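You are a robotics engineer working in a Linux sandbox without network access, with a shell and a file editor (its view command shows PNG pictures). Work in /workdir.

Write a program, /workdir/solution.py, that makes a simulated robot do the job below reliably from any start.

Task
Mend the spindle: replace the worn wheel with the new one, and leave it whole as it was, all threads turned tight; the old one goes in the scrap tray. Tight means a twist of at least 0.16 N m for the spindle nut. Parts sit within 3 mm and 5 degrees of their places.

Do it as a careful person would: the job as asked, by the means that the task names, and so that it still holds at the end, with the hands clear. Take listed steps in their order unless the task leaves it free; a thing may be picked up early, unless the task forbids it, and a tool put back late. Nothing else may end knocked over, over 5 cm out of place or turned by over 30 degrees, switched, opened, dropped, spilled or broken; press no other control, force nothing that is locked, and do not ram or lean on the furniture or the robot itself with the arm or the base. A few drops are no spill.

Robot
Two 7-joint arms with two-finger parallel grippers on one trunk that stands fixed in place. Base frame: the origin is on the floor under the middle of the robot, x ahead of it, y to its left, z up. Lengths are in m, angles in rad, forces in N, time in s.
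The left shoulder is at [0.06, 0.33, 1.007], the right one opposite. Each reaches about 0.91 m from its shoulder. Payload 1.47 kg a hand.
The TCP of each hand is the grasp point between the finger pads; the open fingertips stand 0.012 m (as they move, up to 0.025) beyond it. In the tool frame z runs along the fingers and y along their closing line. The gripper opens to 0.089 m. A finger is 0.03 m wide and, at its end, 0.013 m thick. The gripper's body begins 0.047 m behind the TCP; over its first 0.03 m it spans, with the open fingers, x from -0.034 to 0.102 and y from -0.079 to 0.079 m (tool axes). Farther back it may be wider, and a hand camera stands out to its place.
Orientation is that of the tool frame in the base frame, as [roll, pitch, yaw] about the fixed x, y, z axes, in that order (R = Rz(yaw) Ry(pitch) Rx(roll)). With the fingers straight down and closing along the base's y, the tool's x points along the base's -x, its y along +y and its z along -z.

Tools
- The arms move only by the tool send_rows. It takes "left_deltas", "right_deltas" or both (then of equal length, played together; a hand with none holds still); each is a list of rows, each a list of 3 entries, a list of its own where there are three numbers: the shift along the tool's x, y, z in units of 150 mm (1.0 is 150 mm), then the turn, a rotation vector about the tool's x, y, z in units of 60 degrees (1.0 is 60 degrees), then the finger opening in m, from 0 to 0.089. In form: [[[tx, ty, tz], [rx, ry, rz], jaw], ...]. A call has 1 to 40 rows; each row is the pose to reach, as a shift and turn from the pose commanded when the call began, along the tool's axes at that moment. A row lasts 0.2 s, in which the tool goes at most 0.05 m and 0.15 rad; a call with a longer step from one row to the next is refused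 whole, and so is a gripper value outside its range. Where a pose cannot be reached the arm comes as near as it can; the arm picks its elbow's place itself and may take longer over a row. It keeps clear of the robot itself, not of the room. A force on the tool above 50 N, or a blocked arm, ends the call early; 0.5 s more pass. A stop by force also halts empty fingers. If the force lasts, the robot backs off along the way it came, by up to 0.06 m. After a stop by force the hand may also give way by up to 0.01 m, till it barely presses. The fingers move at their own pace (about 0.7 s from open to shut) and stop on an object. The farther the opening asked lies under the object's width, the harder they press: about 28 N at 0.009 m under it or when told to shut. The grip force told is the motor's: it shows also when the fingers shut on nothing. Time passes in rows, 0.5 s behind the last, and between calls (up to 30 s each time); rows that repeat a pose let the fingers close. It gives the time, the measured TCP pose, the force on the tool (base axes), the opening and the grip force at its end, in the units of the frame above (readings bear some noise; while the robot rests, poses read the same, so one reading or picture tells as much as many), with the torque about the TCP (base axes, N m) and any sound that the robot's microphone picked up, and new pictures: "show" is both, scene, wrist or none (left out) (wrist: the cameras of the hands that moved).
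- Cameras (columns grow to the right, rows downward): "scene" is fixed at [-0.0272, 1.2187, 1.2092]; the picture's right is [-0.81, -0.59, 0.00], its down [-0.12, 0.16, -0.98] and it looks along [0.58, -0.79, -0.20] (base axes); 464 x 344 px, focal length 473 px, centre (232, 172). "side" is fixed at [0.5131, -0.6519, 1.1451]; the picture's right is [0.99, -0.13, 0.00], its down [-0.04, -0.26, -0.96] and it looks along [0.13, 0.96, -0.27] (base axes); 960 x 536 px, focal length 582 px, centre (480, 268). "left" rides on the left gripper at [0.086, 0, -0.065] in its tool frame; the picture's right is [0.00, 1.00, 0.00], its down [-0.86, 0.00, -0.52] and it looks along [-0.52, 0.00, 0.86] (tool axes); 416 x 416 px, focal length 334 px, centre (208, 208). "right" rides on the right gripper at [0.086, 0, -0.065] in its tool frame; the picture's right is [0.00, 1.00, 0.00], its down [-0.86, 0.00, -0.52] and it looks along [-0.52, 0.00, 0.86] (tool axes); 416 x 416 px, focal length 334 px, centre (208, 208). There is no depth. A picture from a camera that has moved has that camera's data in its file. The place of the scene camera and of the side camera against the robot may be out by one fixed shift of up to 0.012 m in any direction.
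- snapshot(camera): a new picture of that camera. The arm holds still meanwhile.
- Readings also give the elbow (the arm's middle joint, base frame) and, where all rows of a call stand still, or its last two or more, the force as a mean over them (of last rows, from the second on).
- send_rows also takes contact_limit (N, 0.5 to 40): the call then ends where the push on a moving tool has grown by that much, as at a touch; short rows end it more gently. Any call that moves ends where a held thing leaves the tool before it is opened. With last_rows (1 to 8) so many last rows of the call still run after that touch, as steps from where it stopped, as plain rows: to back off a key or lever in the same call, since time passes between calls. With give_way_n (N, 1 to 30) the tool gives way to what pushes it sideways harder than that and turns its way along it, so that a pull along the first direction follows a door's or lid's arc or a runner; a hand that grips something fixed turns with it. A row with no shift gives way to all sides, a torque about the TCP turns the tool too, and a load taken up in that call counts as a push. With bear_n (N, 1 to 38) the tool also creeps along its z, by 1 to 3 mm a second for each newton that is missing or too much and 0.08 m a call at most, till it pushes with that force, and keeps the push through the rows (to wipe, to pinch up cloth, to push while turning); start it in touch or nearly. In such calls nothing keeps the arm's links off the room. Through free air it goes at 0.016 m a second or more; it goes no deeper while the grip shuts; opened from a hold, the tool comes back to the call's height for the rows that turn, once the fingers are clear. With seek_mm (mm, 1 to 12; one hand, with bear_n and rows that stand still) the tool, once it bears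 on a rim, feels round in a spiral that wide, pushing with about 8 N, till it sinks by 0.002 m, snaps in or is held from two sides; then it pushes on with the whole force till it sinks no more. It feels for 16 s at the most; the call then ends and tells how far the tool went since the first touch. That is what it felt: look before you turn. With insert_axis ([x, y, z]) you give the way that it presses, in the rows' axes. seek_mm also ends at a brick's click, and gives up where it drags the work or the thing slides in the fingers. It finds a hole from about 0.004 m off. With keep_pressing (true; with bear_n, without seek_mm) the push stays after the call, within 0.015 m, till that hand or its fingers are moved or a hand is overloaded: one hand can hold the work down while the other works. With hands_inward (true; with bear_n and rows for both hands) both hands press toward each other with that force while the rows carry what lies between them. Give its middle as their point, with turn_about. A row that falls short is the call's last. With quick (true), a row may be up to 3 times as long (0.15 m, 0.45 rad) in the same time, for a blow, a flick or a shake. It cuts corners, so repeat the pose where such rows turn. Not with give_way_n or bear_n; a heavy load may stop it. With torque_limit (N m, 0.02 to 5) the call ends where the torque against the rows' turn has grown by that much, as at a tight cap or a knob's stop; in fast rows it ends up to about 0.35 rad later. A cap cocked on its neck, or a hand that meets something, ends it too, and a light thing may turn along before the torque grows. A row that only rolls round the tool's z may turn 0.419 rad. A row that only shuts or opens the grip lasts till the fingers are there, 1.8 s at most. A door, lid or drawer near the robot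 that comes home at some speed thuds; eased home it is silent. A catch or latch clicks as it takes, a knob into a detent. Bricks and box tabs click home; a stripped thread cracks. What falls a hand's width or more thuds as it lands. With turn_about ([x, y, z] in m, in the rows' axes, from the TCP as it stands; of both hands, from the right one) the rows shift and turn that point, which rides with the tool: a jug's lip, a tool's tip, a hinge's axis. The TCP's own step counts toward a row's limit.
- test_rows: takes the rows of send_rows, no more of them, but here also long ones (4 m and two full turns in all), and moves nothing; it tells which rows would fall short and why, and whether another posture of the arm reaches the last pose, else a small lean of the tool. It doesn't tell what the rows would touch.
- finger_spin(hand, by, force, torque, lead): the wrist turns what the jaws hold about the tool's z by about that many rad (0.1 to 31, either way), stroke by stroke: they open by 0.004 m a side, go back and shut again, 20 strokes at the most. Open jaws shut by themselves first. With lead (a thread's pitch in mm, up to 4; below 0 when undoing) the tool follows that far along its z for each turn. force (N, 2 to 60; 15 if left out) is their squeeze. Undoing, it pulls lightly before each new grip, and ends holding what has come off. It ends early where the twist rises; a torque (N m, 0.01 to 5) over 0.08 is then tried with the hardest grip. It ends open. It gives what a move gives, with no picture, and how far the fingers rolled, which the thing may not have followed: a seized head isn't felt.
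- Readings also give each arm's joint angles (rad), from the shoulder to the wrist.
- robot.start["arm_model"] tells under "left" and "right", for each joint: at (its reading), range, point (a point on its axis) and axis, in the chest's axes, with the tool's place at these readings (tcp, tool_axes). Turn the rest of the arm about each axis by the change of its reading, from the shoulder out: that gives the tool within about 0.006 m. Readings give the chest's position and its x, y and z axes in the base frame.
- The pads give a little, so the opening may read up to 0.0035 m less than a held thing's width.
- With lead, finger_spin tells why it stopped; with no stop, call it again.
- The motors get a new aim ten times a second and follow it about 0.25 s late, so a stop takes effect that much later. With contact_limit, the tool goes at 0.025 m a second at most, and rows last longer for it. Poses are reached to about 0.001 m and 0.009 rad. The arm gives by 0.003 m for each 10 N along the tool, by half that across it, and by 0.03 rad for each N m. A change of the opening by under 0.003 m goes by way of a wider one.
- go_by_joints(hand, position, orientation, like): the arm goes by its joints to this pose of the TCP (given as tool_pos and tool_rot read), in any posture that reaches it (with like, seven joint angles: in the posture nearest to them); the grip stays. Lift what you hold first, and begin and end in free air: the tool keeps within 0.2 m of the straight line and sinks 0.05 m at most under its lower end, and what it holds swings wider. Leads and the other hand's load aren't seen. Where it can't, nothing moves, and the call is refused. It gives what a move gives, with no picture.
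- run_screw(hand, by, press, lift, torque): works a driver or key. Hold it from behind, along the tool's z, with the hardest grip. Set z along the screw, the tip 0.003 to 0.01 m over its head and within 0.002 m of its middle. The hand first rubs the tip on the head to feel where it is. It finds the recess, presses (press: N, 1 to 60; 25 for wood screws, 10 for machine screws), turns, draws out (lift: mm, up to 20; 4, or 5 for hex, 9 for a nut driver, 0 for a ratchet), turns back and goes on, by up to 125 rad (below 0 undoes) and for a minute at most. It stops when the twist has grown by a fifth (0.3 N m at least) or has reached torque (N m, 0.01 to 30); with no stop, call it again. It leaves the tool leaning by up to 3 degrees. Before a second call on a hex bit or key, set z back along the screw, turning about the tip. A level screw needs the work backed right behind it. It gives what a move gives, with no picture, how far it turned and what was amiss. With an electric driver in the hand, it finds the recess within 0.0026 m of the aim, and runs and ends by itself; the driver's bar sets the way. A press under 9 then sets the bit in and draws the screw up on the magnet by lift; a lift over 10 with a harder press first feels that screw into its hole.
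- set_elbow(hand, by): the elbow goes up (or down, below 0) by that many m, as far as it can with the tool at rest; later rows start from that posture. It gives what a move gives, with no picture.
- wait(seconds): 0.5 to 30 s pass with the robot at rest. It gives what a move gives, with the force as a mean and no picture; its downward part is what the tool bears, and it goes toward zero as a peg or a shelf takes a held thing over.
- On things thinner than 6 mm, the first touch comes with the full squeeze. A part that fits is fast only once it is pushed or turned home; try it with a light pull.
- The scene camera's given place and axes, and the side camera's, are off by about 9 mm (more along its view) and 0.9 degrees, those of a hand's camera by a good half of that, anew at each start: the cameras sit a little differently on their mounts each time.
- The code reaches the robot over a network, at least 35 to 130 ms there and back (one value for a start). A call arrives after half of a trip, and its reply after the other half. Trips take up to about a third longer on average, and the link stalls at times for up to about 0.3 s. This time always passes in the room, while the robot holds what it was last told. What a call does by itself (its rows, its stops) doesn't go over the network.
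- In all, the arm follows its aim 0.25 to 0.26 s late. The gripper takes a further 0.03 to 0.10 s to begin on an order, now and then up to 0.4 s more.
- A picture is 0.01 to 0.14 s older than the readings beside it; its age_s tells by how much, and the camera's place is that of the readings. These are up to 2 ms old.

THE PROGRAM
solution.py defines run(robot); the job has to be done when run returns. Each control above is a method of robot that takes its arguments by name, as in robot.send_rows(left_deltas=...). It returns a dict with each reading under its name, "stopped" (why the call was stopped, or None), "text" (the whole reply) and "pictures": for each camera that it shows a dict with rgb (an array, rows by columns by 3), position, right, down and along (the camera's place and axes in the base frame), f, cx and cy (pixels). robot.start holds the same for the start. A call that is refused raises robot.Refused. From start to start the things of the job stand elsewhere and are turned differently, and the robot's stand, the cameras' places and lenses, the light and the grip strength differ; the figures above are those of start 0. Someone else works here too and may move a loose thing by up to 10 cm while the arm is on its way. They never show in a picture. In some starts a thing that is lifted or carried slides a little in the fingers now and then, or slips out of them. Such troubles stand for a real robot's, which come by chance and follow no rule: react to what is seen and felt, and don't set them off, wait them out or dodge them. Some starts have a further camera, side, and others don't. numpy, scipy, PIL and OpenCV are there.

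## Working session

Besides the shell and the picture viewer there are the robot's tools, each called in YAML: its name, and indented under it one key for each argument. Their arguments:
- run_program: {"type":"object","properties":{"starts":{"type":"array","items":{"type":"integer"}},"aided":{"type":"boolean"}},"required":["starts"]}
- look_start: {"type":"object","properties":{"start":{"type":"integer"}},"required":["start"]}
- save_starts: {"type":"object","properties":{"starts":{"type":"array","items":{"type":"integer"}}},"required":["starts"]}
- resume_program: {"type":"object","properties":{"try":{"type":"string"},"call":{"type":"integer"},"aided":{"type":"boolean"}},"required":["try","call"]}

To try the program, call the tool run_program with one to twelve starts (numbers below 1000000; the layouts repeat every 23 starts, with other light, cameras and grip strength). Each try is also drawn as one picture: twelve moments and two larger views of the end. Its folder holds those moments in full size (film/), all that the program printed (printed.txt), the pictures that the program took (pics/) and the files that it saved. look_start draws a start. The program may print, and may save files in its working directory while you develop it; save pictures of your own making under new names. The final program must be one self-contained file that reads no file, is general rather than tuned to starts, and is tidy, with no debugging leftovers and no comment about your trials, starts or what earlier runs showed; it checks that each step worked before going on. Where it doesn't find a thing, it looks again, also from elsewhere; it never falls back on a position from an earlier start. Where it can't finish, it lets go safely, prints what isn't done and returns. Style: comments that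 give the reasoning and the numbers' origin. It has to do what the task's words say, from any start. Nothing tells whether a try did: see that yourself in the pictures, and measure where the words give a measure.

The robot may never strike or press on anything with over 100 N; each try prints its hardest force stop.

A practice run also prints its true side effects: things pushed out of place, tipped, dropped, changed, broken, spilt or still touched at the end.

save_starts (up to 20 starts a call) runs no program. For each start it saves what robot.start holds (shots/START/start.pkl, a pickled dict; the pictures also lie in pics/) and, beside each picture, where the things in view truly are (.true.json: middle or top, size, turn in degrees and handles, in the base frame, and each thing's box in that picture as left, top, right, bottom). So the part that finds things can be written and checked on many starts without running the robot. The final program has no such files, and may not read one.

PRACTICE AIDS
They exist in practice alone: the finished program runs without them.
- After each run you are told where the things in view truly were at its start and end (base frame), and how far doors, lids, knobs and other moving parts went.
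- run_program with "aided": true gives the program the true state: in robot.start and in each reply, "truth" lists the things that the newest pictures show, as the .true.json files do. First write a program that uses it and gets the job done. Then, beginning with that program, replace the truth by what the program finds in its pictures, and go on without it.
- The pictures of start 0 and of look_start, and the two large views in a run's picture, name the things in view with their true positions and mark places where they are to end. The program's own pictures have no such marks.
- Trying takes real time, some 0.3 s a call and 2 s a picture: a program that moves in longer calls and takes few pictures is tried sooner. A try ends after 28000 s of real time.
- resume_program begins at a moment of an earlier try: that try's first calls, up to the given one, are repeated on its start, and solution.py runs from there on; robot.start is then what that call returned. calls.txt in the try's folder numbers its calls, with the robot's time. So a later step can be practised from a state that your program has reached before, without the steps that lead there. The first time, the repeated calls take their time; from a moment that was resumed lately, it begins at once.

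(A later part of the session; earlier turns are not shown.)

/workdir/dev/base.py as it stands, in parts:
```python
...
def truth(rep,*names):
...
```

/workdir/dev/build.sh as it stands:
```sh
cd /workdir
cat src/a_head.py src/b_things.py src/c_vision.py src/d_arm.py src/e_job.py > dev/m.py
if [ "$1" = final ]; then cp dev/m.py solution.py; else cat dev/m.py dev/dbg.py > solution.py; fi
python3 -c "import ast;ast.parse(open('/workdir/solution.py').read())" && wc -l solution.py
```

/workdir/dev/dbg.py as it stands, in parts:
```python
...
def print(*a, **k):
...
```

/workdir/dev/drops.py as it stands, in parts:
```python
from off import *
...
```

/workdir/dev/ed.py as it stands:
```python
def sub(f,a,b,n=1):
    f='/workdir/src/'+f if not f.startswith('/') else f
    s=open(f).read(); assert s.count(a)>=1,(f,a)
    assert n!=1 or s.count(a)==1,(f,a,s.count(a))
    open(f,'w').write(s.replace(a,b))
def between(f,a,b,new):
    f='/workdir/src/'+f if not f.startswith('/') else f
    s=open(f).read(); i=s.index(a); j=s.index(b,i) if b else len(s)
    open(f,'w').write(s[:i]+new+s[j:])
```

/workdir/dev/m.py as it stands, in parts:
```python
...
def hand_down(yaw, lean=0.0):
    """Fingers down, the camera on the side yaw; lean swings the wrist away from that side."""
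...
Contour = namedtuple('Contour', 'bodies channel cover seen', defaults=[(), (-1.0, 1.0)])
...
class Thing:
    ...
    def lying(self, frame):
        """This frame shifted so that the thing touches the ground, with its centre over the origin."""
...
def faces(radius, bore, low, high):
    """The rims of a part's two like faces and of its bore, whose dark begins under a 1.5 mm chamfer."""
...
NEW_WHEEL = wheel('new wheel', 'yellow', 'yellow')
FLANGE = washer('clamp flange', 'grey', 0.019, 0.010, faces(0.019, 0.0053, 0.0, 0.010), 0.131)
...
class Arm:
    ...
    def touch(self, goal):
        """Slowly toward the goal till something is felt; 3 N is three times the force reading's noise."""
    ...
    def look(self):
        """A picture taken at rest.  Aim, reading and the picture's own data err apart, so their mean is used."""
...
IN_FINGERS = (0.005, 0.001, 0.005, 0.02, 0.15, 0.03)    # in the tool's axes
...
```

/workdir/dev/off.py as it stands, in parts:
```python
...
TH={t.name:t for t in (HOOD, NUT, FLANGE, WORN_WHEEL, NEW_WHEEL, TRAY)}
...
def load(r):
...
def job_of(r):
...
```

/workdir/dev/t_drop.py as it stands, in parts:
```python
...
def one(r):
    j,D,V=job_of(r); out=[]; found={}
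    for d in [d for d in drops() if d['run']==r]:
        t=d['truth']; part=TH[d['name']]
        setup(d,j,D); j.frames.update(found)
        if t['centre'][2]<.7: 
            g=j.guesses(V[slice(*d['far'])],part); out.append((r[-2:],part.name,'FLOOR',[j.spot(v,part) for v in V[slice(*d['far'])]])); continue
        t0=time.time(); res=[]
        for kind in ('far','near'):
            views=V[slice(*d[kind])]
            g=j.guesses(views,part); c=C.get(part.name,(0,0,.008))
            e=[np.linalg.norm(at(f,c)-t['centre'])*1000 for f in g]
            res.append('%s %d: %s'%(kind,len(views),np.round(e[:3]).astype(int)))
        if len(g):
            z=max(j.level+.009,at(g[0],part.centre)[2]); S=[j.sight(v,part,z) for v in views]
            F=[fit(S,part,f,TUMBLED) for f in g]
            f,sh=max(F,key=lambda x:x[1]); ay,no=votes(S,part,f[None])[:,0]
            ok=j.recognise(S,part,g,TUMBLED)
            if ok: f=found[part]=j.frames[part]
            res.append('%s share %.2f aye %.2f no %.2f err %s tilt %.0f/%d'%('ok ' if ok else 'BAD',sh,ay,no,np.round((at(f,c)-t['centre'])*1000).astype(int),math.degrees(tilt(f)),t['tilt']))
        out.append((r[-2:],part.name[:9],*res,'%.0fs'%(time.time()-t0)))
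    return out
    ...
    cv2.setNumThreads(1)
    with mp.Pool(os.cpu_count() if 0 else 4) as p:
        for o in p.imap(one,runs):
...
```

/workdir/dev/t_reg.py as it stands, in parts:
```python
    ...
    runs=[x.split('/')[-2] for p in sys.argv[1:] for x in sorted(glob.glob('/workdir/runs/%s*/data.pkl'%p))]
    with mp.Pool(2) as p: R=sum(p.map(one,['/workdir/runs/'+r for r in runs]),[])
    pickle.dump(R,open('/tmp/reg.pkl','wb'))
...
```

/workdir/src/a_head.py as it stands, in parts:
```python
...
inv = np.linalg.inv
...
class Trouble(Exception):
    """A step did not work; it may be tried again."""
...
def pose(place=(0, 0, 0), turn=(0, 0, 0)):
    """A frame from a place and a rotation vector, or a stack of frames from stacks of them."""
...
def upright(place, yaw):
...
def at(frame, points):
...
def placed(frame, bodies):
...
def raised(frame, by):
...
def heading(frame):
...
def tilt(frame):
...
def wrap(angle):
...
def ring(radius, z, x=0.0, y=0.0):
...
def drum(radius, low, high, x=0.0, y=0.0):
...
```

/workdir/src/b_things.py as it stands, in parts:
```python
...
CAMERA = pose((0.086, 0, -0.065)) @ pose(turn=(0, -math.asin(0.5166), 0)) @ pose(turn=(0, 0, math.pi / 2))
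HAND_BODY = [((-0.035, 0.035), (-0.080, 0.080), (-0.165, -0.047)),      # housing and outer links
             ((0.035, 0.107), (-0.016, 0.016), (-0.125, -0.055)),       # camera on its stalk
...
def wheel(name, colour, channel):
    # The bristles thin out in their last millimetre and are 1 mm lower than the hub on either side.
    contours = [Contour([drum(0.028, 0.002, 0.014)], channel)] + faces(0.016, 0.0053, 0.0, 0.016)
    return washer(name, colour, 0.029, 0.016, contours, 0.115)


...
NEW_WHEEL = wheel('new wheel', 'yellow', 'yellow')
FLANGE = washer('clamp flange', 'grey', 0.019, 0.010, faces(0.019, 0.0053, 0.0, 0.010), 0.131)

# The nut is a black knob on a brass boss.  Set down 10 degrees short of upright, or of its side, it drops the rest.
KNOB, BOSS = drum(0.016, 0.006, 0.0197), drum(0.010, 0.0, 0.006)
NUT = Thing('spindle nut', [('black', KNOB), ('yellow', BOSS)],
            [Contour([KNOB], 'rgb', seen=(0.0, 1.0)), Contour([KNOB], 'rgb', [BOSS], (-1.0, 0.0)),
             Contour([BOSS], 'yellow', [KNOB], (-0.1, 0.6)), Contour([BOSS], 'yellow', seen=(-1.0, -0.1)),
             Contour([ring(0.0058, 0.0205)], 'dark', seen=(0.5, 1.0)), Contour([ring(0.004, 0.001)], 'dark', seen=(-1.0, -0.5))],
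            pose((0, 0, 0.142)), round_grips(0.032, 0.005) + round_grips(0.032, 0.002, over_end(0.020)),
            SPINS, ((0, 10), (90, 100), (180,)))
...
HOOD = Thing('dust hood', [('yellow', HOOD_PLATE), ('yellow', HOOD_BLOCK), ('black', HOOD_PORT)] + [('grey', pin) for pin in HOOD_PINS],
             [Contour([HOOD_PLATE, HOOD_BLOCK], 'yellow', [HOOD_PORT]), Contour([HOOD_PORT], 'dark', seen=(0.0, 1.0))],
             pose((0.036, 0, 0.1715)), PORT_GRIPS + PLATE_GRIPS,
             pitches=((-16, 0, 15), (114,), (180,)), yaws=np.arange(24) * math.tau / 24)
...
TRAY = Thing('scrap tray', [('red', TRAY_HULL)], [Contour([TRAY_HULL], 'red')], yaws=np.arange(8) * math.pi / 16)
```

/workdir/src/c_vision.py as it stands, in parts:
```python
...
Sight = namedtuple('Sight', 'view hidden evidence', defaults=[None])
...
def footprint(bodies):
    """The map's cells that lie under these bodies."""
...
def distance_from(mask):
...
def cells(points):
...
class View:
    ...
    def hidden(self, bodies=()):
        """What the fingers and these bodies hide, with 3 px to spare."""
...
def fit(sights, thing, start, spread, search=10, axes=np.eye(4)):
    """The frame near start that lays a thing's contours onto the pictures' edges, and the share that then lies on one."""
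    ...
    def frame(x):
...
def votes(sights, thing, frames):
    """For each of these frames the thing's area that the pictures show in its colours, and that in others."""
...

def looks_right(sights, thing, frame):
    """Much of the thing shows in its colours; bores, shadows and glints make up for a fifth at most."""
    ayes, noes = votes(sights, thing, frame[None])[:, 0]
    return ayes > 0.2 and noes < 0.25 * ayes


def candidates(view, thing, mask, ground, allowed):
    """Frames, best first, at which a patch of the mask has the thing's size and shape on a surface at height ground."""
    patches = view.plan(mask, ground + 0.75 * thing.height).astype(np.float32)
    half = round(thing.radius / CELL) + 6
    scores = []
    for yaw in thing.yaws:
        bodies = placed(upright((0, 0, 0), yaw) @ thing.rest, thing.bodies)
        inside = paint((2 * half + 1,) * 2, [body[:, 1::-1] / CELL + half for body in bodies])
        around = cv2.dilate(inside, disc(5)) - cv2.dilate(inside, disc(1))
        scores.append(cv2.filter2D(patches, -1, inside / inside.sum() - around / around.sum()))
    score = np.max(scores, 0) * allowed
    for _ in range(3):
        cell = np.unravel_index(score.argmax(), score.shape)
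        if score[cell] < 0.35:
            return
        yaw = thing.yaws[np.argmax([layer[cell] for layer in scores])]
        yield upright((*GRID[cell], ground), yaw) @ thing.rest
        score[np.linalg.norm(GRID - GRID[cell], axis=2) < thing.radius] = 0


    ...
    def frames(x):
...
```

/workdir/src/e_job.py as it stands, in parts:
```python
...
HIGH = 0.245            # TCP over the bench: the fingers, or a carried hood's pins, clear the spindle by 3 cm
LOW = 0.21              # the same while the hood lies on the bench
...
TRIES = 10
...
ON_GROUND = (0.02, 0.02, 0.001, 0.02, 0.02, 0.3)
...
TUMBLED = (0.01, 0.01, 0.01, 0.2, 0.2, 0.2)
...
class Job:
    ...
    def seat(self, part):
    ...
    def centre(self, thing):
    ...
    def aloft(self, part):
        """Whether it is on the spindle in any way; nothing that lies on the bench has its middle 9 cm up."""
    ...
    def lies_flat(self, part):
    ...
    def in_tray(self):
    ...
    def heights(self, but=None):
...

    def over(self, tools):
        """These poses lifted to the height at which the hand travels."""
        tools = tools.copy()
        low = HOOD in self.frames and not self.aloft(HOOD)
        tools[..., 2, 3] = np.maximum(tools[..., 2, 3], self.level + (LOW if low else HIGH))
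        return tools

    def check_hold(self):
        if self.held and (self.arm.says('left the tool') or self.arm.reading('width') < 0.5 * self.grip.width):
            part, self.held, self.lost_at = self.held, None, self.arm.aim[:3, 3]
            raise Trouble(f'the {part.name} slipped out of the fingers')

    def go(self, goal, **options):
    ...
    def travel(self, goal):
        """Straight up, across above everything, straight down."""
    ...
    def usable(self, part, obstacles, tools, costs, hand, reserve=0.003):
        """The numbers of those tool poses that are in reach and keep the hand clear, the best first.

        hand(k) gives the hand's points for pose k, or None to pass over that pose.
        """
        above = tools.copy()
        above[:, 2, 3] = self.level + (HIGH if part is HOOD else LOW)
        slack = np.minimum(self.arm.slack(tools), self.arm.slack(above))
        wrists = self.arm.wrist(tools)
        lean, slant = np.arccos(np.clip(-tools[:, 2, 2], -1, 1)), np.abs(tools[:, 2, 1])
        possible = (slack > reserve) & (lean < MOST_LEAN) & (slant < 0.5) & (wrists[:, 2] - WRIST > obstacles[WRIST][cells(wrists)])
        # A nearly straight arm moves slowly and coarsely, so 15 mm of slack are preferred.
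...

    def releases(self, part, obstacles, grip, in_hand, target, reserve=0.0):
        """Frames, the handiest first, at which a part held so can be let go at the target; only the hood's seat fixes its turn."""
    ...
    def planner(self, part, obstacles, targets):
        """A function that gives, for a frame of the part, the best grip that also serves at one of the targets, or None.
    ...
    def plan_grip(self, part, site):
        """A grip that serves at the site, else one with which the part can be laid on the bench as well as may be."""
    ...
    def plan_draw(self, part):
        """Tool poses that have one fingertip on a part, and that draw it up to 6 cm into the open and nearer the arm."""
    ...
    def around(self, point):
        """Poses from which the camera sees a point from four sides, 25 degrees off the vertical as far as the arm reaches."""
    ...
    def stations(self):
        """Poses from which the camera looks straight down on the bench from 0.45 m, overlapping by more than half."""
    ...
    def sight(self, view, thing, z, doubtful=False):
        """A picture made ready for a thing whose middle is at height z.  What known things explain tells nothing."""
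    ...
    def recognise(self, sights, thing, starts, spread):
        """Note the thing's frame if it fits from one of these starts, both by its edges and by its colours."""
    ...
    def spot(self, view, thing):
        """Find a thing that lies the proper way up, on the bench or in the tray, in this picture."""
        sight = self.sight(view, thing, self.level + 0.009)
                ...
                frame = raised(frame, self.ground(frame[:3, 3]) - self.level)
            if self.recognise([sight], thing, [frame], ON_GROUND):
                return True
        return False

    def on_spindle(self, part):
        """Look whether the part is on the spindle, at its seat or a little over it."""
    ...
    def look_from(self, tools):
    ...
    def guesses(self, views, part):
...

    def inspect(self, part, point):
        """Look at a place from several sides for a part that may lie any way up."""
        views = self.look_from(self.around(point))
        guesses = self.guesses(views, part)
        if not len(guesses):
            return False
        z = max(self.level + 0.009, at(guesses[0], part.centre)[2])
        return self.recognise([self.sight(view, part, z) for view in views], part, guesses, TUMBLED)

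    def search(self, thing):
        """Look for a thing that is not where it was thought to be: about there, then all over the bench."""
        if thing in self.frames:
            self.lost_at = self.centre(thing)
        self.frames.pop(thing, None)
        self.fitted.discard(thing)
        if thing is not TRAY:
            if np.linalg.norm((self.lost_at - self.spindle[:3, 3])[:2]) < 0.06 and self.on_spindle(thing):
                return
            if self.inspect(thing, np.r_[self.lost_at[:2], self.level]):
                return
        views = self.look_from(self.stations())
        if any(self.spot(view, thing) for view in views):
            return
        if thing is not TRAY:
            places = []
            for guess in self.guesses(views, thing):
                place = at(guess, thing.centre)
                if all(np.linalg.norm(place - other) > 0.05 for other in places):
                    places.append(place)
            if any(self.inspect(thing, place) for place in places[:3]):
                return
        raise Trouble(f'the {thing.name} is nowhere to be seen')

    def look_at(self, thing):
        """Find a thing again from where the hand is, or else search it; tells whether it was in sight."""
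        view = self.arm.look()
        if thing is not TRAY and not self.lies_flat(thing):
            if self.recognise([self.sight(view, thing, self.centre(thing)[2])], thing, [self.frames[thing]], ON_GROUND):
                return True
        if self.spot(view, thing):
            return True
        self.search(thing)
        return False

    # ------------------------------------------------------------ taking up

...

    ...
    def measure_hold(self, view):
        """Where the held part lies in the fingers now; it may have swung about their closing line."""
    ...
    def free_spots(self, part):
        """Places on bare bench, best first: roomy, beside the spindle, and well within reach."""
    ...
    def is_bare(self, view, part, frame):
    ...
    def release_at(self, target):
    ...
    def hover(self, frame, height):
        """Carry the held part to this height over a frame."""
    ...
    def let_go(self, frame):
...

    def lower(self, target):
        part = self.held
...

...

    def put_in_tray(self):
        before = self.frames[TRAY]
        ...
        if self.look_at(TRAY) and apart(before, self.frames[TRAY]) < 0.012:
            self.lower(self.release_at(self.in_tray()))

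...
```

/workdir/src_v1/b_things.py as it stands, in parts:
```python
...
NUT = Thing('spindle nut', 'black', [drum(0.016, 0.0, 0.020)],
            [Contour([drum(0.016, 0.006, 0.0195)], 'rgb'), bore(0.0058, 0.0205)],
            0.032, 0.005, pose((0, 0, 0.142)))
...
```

View /workdir/v/a.png

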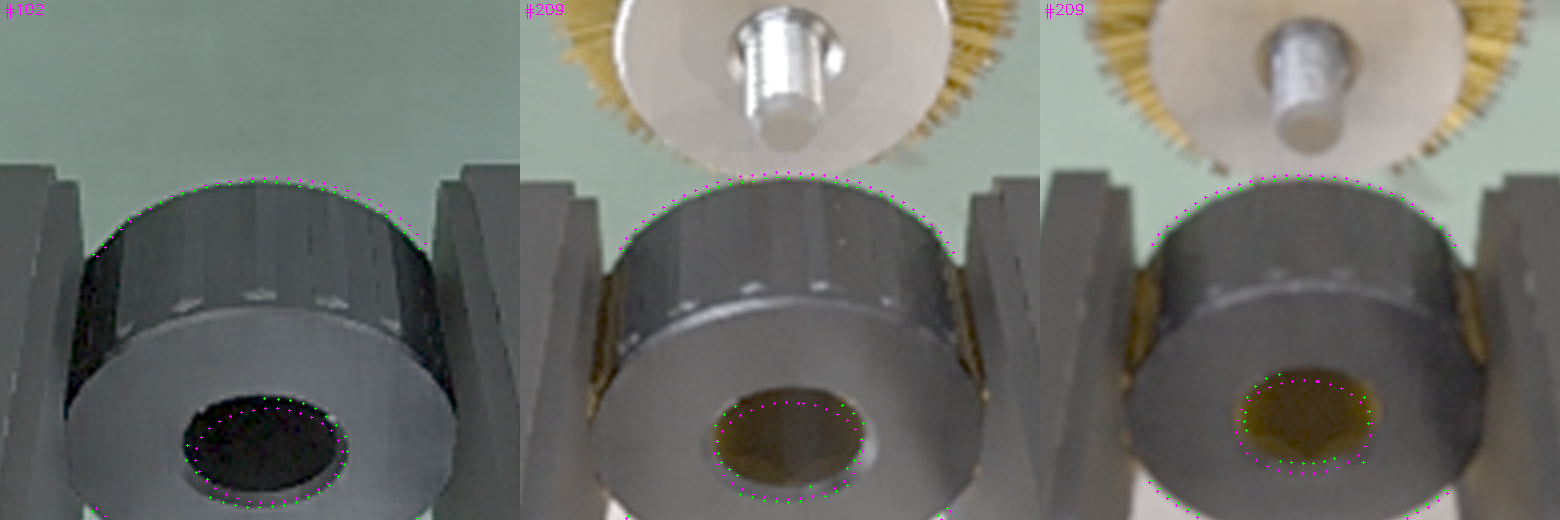

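```bash
cd /workdir/dev && cat > t_tune.py <<'E'
from off import *
C={'dust hood': (-0.023, 0, -0.0025), 'spindle nut': (0, 0, 0.01), 'clamp flange': (0, 0, 0.005)}
R=pickle.load(open('/tmp/reg.pkl','rb')); data={}
for r in sorted({x[2] for x in R}):
    D,V=load(r)
    for x in R:
        if x[2]==r and x[0]=='hold':
            k=[i for i,v in enumerate(V) if v.call==x[3]][0]; f=[f for f in D['fits'] if f[0]==k][0]
            data.setdefault(x[1],[]).append((V[k],f[2]))
def ev(name,contours,txt):
    part=TH[name]; part.contours=contours; E=[]
    for v,start in data[name]:
        fr,sh=fit([Sight(v,v.hidden())],part,start,IN_FINGERS,18,v.tool); t=v.truth[name]
        e=v.tool[:3,:3].T@(at(fr,C.get(name,(0,0,.008)))-t['centre'])*1000
        E.append([*e,math.degrees(v.tool[:3,0]@fr[:3,2]-v.tool[:3,0]@start[:3,2]),sh])
    E=np.array(E); print(txt,'mean',E.mean(0),'sd',E.std(0),'min share %.2f'%E[:,4].min())
for r,z in ((0.0058,0.019),(0.006,0.019),(0.006,0.0187),(0.0062,0.019),(0.0058,0.0187)):
    for kr,lo in ((0.016,0.006),(0.0158,0.0063)):
        ev('spindle nut',[Contour([drum(kr,lo,0.0195)],'rgb'),Contour([ring(r,z)],'dark')],str((r,z,kr,lo)))
for rr,lo,hi in ((0.028,0.002,0.014),(0.0285,0.002,0.014),(0.0285,0.003,0.013),(0.028,0.001,0.015)):
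    for n,ch in (('new wheel','yellow'),('worn wheel','rgb')):
        ev(n,[Contour([drum(rr,lo,hi)],ch)]+faces(0.016,0.0053,0,0.016),n[:4]+str((rr,lo,hi)))
for rr,b in ((0.019,0.0053),(0.0187,0.0053),(0.019,0.0051),(0.0185,0.0053)): ev('clamp flange',faces(rr,b,0,0.01),'fl'+str((rr,b)))
E
OMP_NUM_THREADS=1 python3 t_tune.py
```

```text
(0.0058, 0.019, 0.016, 0.006) mean [-0.62 -0.2   0.84  0.52  0.97] sd [0.64 0.46 0.65 0.55 0.03] min share 0.89
(0.0058, 0.019, 0.0158, 0.0063) mean [ 0.78 -0.2  -0.35  0.3   0.97] sd [0.64 0.47 0.64 0.5  0.04] min share 0.89
(0.006, 0.019, 0.016, 0.006) mean [-0.43 -0.2   0.65  0.05  0.96] sd [0.62 0.47 0.66 0.45 0.04] min share 0.87
(0.006, 0.019, 0.0158, 0.0063) mean [ 0.95 -0.2  -0.51 -0.16  0.96] sd [0.62 0.47 0.63 0.42 0.05] min share 0.86
(0.006, 0.0187, 0.016, 0.006) mean [ 0.01 -0.2   0.21 -0.86  0.97] sd [0.63 0.47 0.69 0.46 0.04] min share 0.89
(0.006, 0.0187, 0.0158, 0.0063) mean [ 1.44 -0.2  -1.   -1.12  0.96] sd [0.64 0.48 0.65 0.43 0.04] min share 0.87
(0.0062, 0.019, 0.016, 0.006) mean [-0.33 -0.2   0.56 -0.32  0.95] sd [0.63 0.46 0.64 0.48 0.06] min share 0.84
(0.0062, 0.019, 0.0158, 0.0063) mean [ 1.04 -0.2  -0.59 -0.51  0.94] sd [0.64 0.46 0.61 0.47 0.06] min share 0.83
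(0.0058, 0.0187, 0.016, 0.006) mean [-0.28 -0.2   0.5  -0.26  0.97] sd [0.64 0.47 0.68 0.52 0.03] min share 0.89
(0.0058, 0.0187, 0.0158, 0.0063) mean [ 1.16 -0.2  -0.72 -0.53  0.97] sd [0.65 0.47 0.65 0.49 0.03] min share 0.89
new (0.028, 0.002, 0.014) mean [-1.68 -0.22  2.15  0.63  0.89] sd [0.58 0.44 0.65 1.19 0.03] min share 0.85
worn(0.028, 0.002, 0.014) mean [-1.55 -0.22  1.32  1.03  0.94] sd [0.69 0.43 0.86 0.26 0.03] min share 0.88
new (0.0285, 0.002, 0.014) mean [-2.8  -0.2   3.17  0.36  0.85] sd [0.67 0.44 0.66 1.55 0.06] min share 0.76
worn(0.0285, 0.002, 0.014) mean [-2.8  -0.18  2.39  1.35  0.91] sd [0.74 0.46 1.03 0.7  0.03] min share 0.85
new (0.0285, 0.003, 0.013) mean [-1.86 -0.22  2.15  1.51  0.89] sd [0.41 0.44 0.68 1.35 0.03] min share 0.84
worn(0.0285, 0.003, 0.013) mean [-1.8  -0.22  1.41  1.88  0.93] sd [0.71 0.44 0.92 0.24 0.03] min share 0.87
new (0.028, 0.001, 0.015) mean [-2.68 -0.24  3.11 -0.03  0.78] sd [0.9  0.44 0.85 1.97 0.05] min share 0.72
worn(0.028, 0.001, 0.015) mean [-2.48 -0.2   2.27  0.42  0.87] sd [0.81 0.44 1.11 0.75 0.05] min share 0.76
fl(0.019, 0.0053) mean [-0.33 -0.1   0.91  0.84  0.91] sd [0.72 0.62 0.73 0.65 0.04] min share 0.81
fl(0.0187, 0.0053) mean [ 0.49 -0.09  0.08  1.    0.91] sd [0.68 0.63 0.71 0.91 0.04] min share 0.85
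fl(0.019, 0.0051) mean [-0.24 -0.09  0.84  0.78  0.91] sd [0.72 0.62 0.72 0.64 0.04] min share 0.83
fl(0.0185, 0.0053) mean [ 1.04 -0.1  -0.44  1.29  0.91] sd [0.66 0.63 0.72 0.97 0.04] min share 0.86
```

```bash
cd /workdir/dev && python3 - <<'E'
from ed import *
sub('b_things.py',"ring(0.0058, 0.0205)","ring(0.0059, 0.0188)")
sub('b_things.py',"drum(0.016, 0.006, 0.0197)","drum(0.016, 0.006, 0.0195)")
sub('b_things.py',"drum(0.028, 0.002, 0.014)","drum(0.0275, 0.002, 0.014)")
sub('b_things.py',"# The bristles thin out in their last millimetre and are 1 mm lower than the hub on either side.","# The bristles thin out in their last 1.5 mm and are 2 mm lower than the hub on either side.")
sub('b_things.py',"faces(0.019, 0.0053, 0.0, 0.010)","faces(0.0188, 0.0053, 0.0, 0.010)")
between('c_vision.py',"def looks_right(","def candidates(",'''def looks_right(sights, thing, frame):
    """Some of the thing shows in its colours, and far less in others, as bores, shadows and glints do."""
    ayes, noes = votes(sights, thing, frame[None])[:, 0]
    return ayes > 0.1 and noes < 0.4 * ayes


''')
between('e_job.py',"    def search(","    def look_at(",'''    def search(self, thing):
        """Look for a thing that is not where it was thought to be: about there, then all over the bench."""
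        if thing in self.frames:
            self.lost_at = self.centre(thing)
        self.frames.pop(thing, None)
        self.fitted.discard(thing)
        if thing is TRAY:
            if any(self.spot(view, TRAY) for view in self.look_from(self.stations())):
                return
        else:
            if np.linalg.norm((self.lost_at - self.spindle[:3, 3])[:2]) < 0.06 and self.on_spindle(thing):
                return
            if self.inspect(thing, self.lost_at):
                return
            places = []
            for guess in self.guesses(self.look_from(self.stations()), thing):
                place = at(guess, thing.centre)
                if all(np.linalg.norm(place - other) > 0.05 for other in places):
                    places.append(place)
                    if self.inspect(thing, place):
                        return
        raise Trouble(f'the {thing.name} is nowhere to be seen')

''')
sub('e_job.py',"        views = self.look_from(self.around(point))\n","        views = self.look_from(self.around(np.r_[point[:2], self.level]))\n")
sub('/workdir/dev/t_drop.py',"        out.append((r[-2:],part.name[:9]","""        if t['tilt'] not in (0,17) and not (t['tilt']==180 and part not in (NUT,HOOD)):
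            keep=j.frames.pop(part,None); res.append('spot '+''.join('Y' if j.spot(v,part) else '-' for v in views))
        out.append((r[-2:],part.name[:9]""")
sub('/workdir/dev/t_drop.py',"mp.Pool(os.cpu_count() if 0 else 4)","mp.Pool(2)")
E
cd /workdir && bash dev/build.sh && cd dev && export OMP_NUM_THREADS=1 OPENBLAS_NUM_THREADS=1; python3 t_drop.py 2>&1 | grep -E "spindle|BAD|spot|FLOOR|far .: \[ ?[0-9]{2,3} +[0-9]{2,3} +[0-9]{2,3}" | sed 's/share //; s/  */ /g'
```

```text
1614 solution.py
23 dust hood far 4: [ 6 31 32] near 3: [10 5 22] ok 0.98 aye 1.23 no 0.05 err [ 0 0 -2] tilt 179/180 spot --- 8s
23 spindle n far 4: [ 4 11 10] near 3: [39 7 32] ok 0.75 aye 0.23 no 0.03 err [ 0 -1 0] tilt 176/180 spot --- 5s
24 spindle n far 4: [ 6 126 117] near 4: [ 5 131 129] BAD 0.75 aye 0.09 no 0.01 err [2 0 1] tilt 95/90 spot ---- 6s
25 dust hood FLOOR [False, False, False, False]
25 spindle nut FLOOR [False, False, False, False]
26 spindle n far 4: [5 9 3] near 3: [1 7] ok 0.90 aye 0.95 no 0.04 err [ 0 0 -1] tilt 179/180 spot -YY 5s
26 worn whee far 4: [280 282 274] near 4: [ 2 3 14] ok 0.74 aye 0.64 no 0.02 err [0 0 1] tilt 90/90 spot ---- 7s
28 dust hood far 3: [ 9 29 18] near 4: [ 3 28 9] ok 0.85 aye 0.94 no 0.24 err [-1 0 0] tilt 35/34 spot ---- 9s
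28 spindle n far 3: [ 2 12 13] near 3: [1 5] ok 0.97 aye 0.93 no 0.02 err [-1 -1 0] tilt 179/180 spot --Y 5s
29 dust hood far 4: [61 66 23] near 4: [70 32 47] ok 0.97 aye 0.23 no 0.00 err [-26 10 -29] tilt 74/180 spot ---- 11s
29 spindle n far 4: [2 7 1] near 3: [1 6 8] ok 0.98 aye 1.03 no 0.02 err [ 1 0 -1] tilt 180/180 spot YYY 6s
29 new wheel FLOOR [False, False, False, False]
30 spindle n far 4: [2 1 5] near 3: [ 2 14 7] ok 0.91 aye 0.85 no 0.10 err [ 0 -1 1] tilt 180/180 spot -YY 5s
30 clamp fla far 4: [4 2] near 3: [1 4 1] ok 1.00 aye 1.13 no 0.00 err [ 0 -1 1] tilt 19/163 spot YY- 7s
30 worn whee far 4: [3 2 3] near 3: [9 8 4] ok 0.81 aye 0.88 no 0.04 err [0 0 0] tilt 7/171 spot YYY 6s
34 dust hood far 4: [ 6 41 5] near 3: [ 2 31 7] ok 0.74 aye 0.73 no 0.07 err [-1 1 0] tilt 112/114 spot --- 6s
34 spindle n far 4: [6 5 2] near 3: [2 5 4] ok 0.93 aye 0.98 no 0.02 err [0 0 1] tilt 179/180 spot YYY 5s
34 new wheel far 4: [221 241 228] near 3: [11 16 14] ok 0.64 aye 0.97 no 0.25 err [ 2 1 -1] tilt 16/180 6s
38 dust hood far 4: [ 6 6 37] near 4: [ 5 5 23] ok 0.82 aye 0.79 no 0.06 err [-1 -1 0] tilt 112/114 spot ---- 10s
38 spindle n far 4: [ 9 2 10] near 4: [7 4 4] ok 0.62 aye 0.56 no 0.08 err [1 1 5] tilt 31/0 7s
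38 worn whee far 4: [4 5 4] near 3: [6 3 2] ok 0.89 aye 1.03 no 0.02 err [0 0 1] tilt 15/165 spot Y-Y 8s
39 dust hood far 4: [14 25 21] near 4: [ 8 26 7] ok 0.92 aye 1.19 no 0.05 err [ 0 0 -1] tilt 179/180 spot ---- 11s
39 spindle n far 4: [6 8] near 4: [ 2 7 368] ok 0.86 aye 0.70 no 0.01 err [ 1 1 -1] tilt 88/90 spot ---- 7s
39 clamp fla far 4: [4 4 2] near 3: [4 5 5] ok 0.80 aye 0.97 no 0.05 err [0 0 0] tilt 32/146 spot --Y 7s
40 dust hood far 4: [10 3 13] near 4: [ 5 13 25] ok 0.94 aye 0.97 no 0.04 err [-1 -1 0] tilt 24/24 spot Y--- 11s
40 spindle n far 4: [ 1 4 13] near 3: [2 4 4] ok 0.85 aye 0.54 no 0.00 err [ 0 0 -1] tilt 99/98 spot --Y 6s
```

```bash
cd /workdir/dev && python3 - <<'E'
from ed import *
sub('c_vision.py',"return ayes > 0.1 and","return ayes > 0.05 and")
between('e_job.py',"    def inspect(","    def search(",'''    def inspect(self, part, point):
        """Look at a place from several sides for a part that may lie any way up; again, if it shows well off that place."""
        for _ in range(2):
            self.frames.pop(part, None)
            views = self.look_from(self.around(np.r_[point[:2], self.level]))
            guesses = self.guesses(views, part)
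            z = max([self.level + 0.009] + [at(guess, part.centre)[2] for guess in guesses[:1]])
            if not self.recognise([self.sight(view, part, z) for view in views], part, guesses, TUMBLED):
                return False
            if np.linalg.norm((self.centre(part) - point)[:2]) < 0.1:
                break
            point = self.centre(part)
        return True

''')
between('e_job.py',"    def look_at(","    # ------------------------------------------------------------ taking up",'''    def look_at(self, thing):
        """Find a thing again from where the hand is, or else search it; tells whether it was in sight."""
        view = self.arm.look()
        if thing is TRAY or self.lies_flat(thing):
            seen = self.spot(view, thing)
        else:
            seen = self.recognise([self.sight(view, thing, self.centre(thing)[2])], thing, [self.frames[thing]], ON_GROUND)
        if not seen:
            self.search(thing)
        return seen

''')
sub('e_job.py',"""            if self.recognise([sight], thing, [frame], ON_GROUND):
""","""            # Upside down the nut has the same outline, so the other ways to lie compete.
            if self.recognise([sight], thing, [frame @ inv(thing.rest) @ way[0] for way in thing.rests], ON_GROUND):
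""")
sub('e_job.py','''        """Find a thing that lies the proper way up, on the bench or in the tray, in this picture."""''','''        """Find a thing that lies flat on the bench or in the tray in this picture."""''')
between('e_job.py',"    def lower(","    def put_in_tray(",'''    def lower(self, target, settled):
        """Set the held part down by touch at the target, from which it drops into the frame settled."""
        part = self.held
        self.hover(target, 0.03)
        self.measure_hold(self.arm.look())
        tool = target @ inv(self.in_hand)
        self.go(raised(tool, 0.012))
        touched = self.arm.touch(raised(tool, -0.012))
        self.check_hold()
        if not touched or self.arm.aim[2, 3] > tool[2, 3] + 0.007:
            raise Trouble(f'the {part.name} did not come down where it should')
        self.let_go(settled)
        self.look_at(part)

    def bench_frames(self, part):
        """Frames, best first, at which the held part can be let go on the bench, each with the one it drops into.

        It is to lie the proper way up; else in a way and turn from which the next grip rights it further; else as it is held.
        """
        obstacles, spots = self.obstacles(part), list(self.free_spots(part))
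        for k, way in enumerate(part.rests + [[part.lying(hand_down(0) @ self.in_hand)]]):
            odd = 0 < k < len(part.rests)
            onward = self.planner(part, obstacles, [spot @ rest for spot in spots[:3] for rest in part.rests[k - 1]])
            for rest, spot in itertools.product(way, spots):
                pairs = ((frame, frame @ inv(rest) @ way[0])
                         for frame in self.releases(part, obstacles, self.grip, self.in_hand, spot @ rest))
                yield from itertools.islice((pair for pair in pairs if not odd or onward(pair[1])), 1)

    def put_on_bench(self):
        part = self.held
        for frame, settled in itertools.islice(self.bench_frames(part), TRIES):
            self.travel(self.over(frame @ inv(self.in_hand)))
            if self.is_bare(self.arm.look(), part, frame):
                return self.lower(frame, settled)
        raise Trouble(f'there is no free spot for the {part.name}')

''')
sub('e_job.py',"            self.lower(self.release_at(self.in_tray()))","            frame = self.release_at(self.in_tray())\n            self.lower(frame, frame)")
E
cd /workdir && bash dev/build.sh && cd dev && cat > t_plan.py <<'E'
from drops import *
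import time, multiprocessing as mp
C={'dust hood': (-0.023, 0, -0.0025), 'spindle nut': (0, 0, 0.01), 'clamp flange': (0, 0, 0.005)}
def tl(j,t): return 'y%.0f l%.0f%s' % (math.degrees(wrap(heading(t) - heading(j.spindle))), 180 - math.degrees(tilt(t)), 'cd' if t[2, 0] < -0.05 else '')
def chain(j,part,site):
    out=[]
    for n in range(5):
        p=j.plan_grip(part,site)
        if p is None:
            try: a,b=j.plan_draw(part); j.frames[part]=b@inv(a)@j.frames[part]; out.append('draw'); continue
            except Trouble: out.append('NOWAY'); break
        g,f=p; j.held,j.grip,j.in_hand=part,g,inv(g.tool); del j.frames[part]; s='[w%.0f %s'%(g.width*1000,tl(j,f@g.tool))
        try:
            r=j.release_at(j.seat(part) if site=='spindle' else j.in_tray()); out.append(s+' > seat '+tl(j,r@g.tool)+']'); break
        except BadGrip:
            r=next(j.bench_frames(part),None)
            if r is None: out.append(s+' NOSPOT'); break
            out.append(s+' > t%.0f %s]'%(math.degrees(tilt(r[0])),tl(j,r[0]@g.tool))); j.frames[part]=r[1]; j.held=None
    else: out.append('LOOP')
    j.held=None
    return ' '.join(out)
def one(r):
    j,D,V=job_of(r); out=[]; base=dict(j.frames); rng=np.random.default_rng(int(r[-2:]))
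    for part,pitch in ((NUT,180),(NUT,90),(HOOD,180),(HOOD,114),(NEW_WHEEL,90),(FLANGE,90)):
        for rep in range(1):
            j.frames={TRAY:base[TRAY]}; j.fitted=set()
            for p in {NUT:(NEW_WHEEL,FLANGE),HOOD:(NEW_WHEEL,FLANGE,NUT),NEW_WHEEL:(),FLANGE:(NEW_WHEEL,)}[part]: j.frames[p]=j.seat(p)
            if part is not HOOD: j.frames[HOOD]=next(j.free_spots(HOOD))@HOOD.rest
            room=distance_from(j.heights()>j.level+.001)
            while 1:
                q=at(j.spindle,(rng.uniform(-.15,.1),rng.uniform(-.25,.25),0))
                if room[cells(q)]>part.radius*.9 and not footprint(placed(j.frames[TRAY],TRAY.bodies))[cells(q)]: break
            j.frames[part]=upright(q,rng.uniform(-3.14,3.14))@part.lying(pose(turn=(0,math.radians(pitch),0)))
            t0=time.time(); s=chain(j,part,'spindle')
            out.append('%s %s %d %s: %s %.0fs'%(r[-2:],part.name[-4:],pitch,(at(inv(j.spindle),q)[:2]*1000).astype(int),s,time.time()-t0))
    return out
if __name__=='__main__':
    cv2.setNumThreads(1)
    with mp.Pool(2) as p:
        for o in p.imap(one,['022_start%s'%s for s in sys.argv[1:]]): print('\n'.join(o))
E
export OMP_NUM_THREADS=1 OPENBLAS_NUM_THREADS=1; python3 t_plan.py 23 24 28 29 34 38
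```

```text
1625 solution.py
23  nut 180 [-117 -193]: [w32 y-61 l50 > t100 y-152 l30cd] [w32 y28 l15cd > t10 y0 l65] [w32 y0 l0 > seat y0 l0] 14s
23  nut 90 [-95 108]: [w32 y-11 l15cd > t10 y0 l65] [w32 y0 l0 > seat y0 l0] 1s
23 hood 180 [-134  -22]: [w72 y-71 l25cd > t114 y-76 l41] [w72 y-76 l34cd > t15 y0 l65] [w28 y-62 l19 > seat y-60 l5] 6s
23 hood 114 [ 62 219]: [w72 y5 l59 > t15 y92 l40cd] [w28 y-25 l23 > seat y60 l10] 3s
23 heel 90 [ 61 220]: draw [w58 y48 l30 > seat y-160 l60cd] 11s
23 ange 90 [ -91 -169]: [w38 y-1 l35 > seat y144 l55cd] 1s
24  nut 180 [-139  -83]: [w32 y0 l50 > t100 y108 l30cd] [w32 y-72 l15cd > t10 y0 l65] [w32 y0 l0 > seat y0 l0] 11s
24  nut 90 [-105   71]: [w32 y-22 l15 > t90 y20 l15] [w32 y20 l15cd > t10 y0 l65] [w32 y0 l0 > seat y0 l0] 8s
24 hood 180 [-136  107]: [w72 y84 l5cd > t114 y-92 l61] [w72 y-92 l34cd > t15 y0 l65] [w28 y-63 l23 > seat y-60 l10] 6s
24 hood 114 [-129  -17]: [w72 y-16 l16 > t114 y80 l16] [w72 y80 l34cd > t15 y0 l65] [w28 y-63 l23 > seat y-60 l10] 4s
24 heel 90 [-69 113]: [w58 y-112 l30 > seat y-164 l60cd] 1s
24 ange 90 [ -96 -177]: [w38 y-64 l35 > seat y-148 l55cd] 1s
28  nut 180 [ 62 192]: [w32 y20 l50 > t100 y-40 l30cd] [w32 y140 l15cd > t10 y0 l65] [w32 y20 l0 > seat y0 l0] 21s
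28  nut 90 [-141 -224]: [w32 y-17 l0 > t90 y128 l0] [w32 y128 l15cd > t10 y0 l65] [w32 y20 l0 > seat y0 l0] 19s
28 hood 180 [ 69 225]: draw draw draw draw draw LOOP 2s
28 hood 114 [ 54 158]: draw [w72 y71 l24 > t114 y0 l24] [w72 y0 l59 > t15 y-68 l40cd] [w28 y-128 l14cd > seat y120 l5] 8s
28 heel 90 [-105    9]: [w58 y83 l28cd > seat y0 l65] 1s
28 ange 90 [-145 -175]: [w38 y-11 l35 > seat y144 l55cd] 0s
29  nut 180 [-137    3]: [w32 y-1 l50 > t100 y-152 l30cd] [w32 y28 l15cd > t10 y0 l65] [w32 y0 l0 > seat y0 l0] 14s
29  nut 90 [ -83 -185]: draw [w32 y-172 l20cd > t10 y0 l60] [w32 y0 l0 > seat y0 l0] 16s
29 hood 180 [-144 -130]: [w72 y104 l5cd > t114 y-76 l61] [w72 y-76 l34cd > t15 y0 l65] [w28 y-62 l19 > seat y-60 l5] 5s
29 hood 114 [  4 241]: [w72 y130 l49cd > t0 y0 l65] [w28 y-62 l19 > seat y-60 l5] 2s
29 heel 90 [   7 -156]: [w58 y-57 l30 > seat y-160 l60cd] 1s
29 ange 90 [ 88 221]: draw draw draw draw draw LOOP 40s
34  nut 180 [-148  186]: [w32 y-1 l50 > t100 y108 l30cd] [w32 y-72 l15cd > t10 y0 l65] [w32 y0 l0 > seat y0 l0] 16s
34  nut 90 [ 47 190]: draw draw draw [w32 y144 l20cd > t10 y0 l60] [w32 y0 l0 > seat y0 l0] 40s
34 hood 180 [-19 232]: [w72 y-32 l20 > t114 y88 l46cd] [w72 y-92 l34cd > t15 y0 l65] [w28 y-63 l23 > seat y-60 l10] 6s
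34 hood 114 [-105  184]: [w72 y-0 l59 > t15 y88 l40cd] [w28 y-27 l27 > seat y60 l15] 3s
34 heel 90 [-127  -94]: [w58 y56 l28cd > seat y0 l65] 0s
34 ange 90 [   6 -106]: [w38 y-101 l8 > t30 y0 l60] [w38 y0 l0 > seat y0 l0] 4s
38  nut 180 [ -28 -125]: [w32 y39 l50 > t100 y100 l30cd] [w32 y-80 l15cd > t10 y0 l65] [w32 y0 l0 > seat y0 l0] 9s
38  nut 90 [-140  167]: [w32 y-1 l0 > t90 y20 l0] [w32 y20 l15cd > t10 y0 l65] [w32 y0 l0 > seat y0 l0] 4s
38 hood 180 [-95 166]: [w72 y8 l5cd > t114 y-92 l61] [w72 y-92 l34cd > t15 y0 l65] [w28 y-63 l23 > seat y-60 l10] 5s
38 hood 114 [-79 139]: [w72 y-81 l1 > t114 y80 l1] [w72 y80 l34cd > t15 y0 l65] [w28 y-63 l23 > seat y-60 l10] 5s
38 heel 90 [-118 -100]: [w58 y36 l65 > seat y-164 l25cd] 0s
38 ange 90 [92 18]: NOWAY 9s
```

```bash
cd /workdir/dev && python3 - <<'E'
from ed import *
between('e_job.py',"    def over(","    def check_hold(",'''    def over(self, tools, height=None):
        """These poses lifted to the height at which the hand travels; more where its camera hangs under the fingertips."""
        if height is None:
            height = LOW if HOOD in self.frames and not self.aloft(HOOD) else HIGH
        hang = np.maximum(0, -tools[..., 2, :3] @ CAMERA_CORNER - 0.025)
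        tools = tools.copy()
        tools[..., 2, 3] = np.maximum(tools[..., 2, 3], self.level + height + hang)
        return tools

''')
sub('e_job.py',"""        above = tools.copy()
        above[:, 2, 3] = self.level + (HIGH if part is HOOD else LOW)
        slack = np.minimum(self.arm.slack(tools), self.arm.slack(above))
""","""        slack = np.minimum(self.arm.slack(tools), self.arm.slack(self.over(tools, HIGH if part is HOOD else LOW)))
""")
sub('b_things.py',"HAND_BODY = [","CAMERA_CORNER = np.array([0.107, 0.0, -0.055])\nHAND_BODY = [")
E
cd /workdir && bash dev/build.sh && cd dev && python3 - <<'E'
from t_plan import *
for r,part,pitch,q in (('28',HOOD,180,(.069,.225)),('29',FLANGE,90,(.088,.221))):
    j,D,V=job_of('022_start'+r); j.fitted=set(); j.frames={TRAY:j.frames[TRAY],NEW_WHEEL:j.seat(NEW_WHEEL)}
    if part is not HOOD: j.frames[HOOD]=next(j.free_spots(HOOD))@HOOD.rest; print('hood',at(inv(j.spindle),j.centre(HOOD)))
    j.frames[part]=upright(at(j.spindle,(*q,0)),1)@part.lying(pose(turn=(0,math.radians(pitch),0)))
    print('spots',[at(inv(j.spindle),s[:3,3])[:2] for s in j.free_spots(part)][:3])
    for n in range(3):
        p=j.plan_grip(part,'spindle'); print(at(inv(j.spindle),j.centre(part)),p and tl(j,p[1]@p[0].tool),np.linalg.norm(j.centre(part)[:2]-j.arm.shoulder[:2]))
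        if p: break
        a,b=j.plan_draw(part); j.frames[part]=b@inv(a)@j.frames[part]
E
```

```text
1626 solution.py
spots [array([ 0.13, -0.37]), array([ 0.18, -0.37]), array([ 0.11, -0.42])]
[0.07 0.22 0.03] None 0.8727174317618192
[0.02 0.19 0.03] None 0.8171830616847889
[-0.04  0.18  0.03] None 0.7763312493386992
hood [-0.03  0.2   0.02]
spots [array([-0.06, -0.14]), array([-0.11, -0.12]), array([-0.07,  0.12])]
[0.09 0.22 0.02] y-122 l9cd 0.7463126523227651
```

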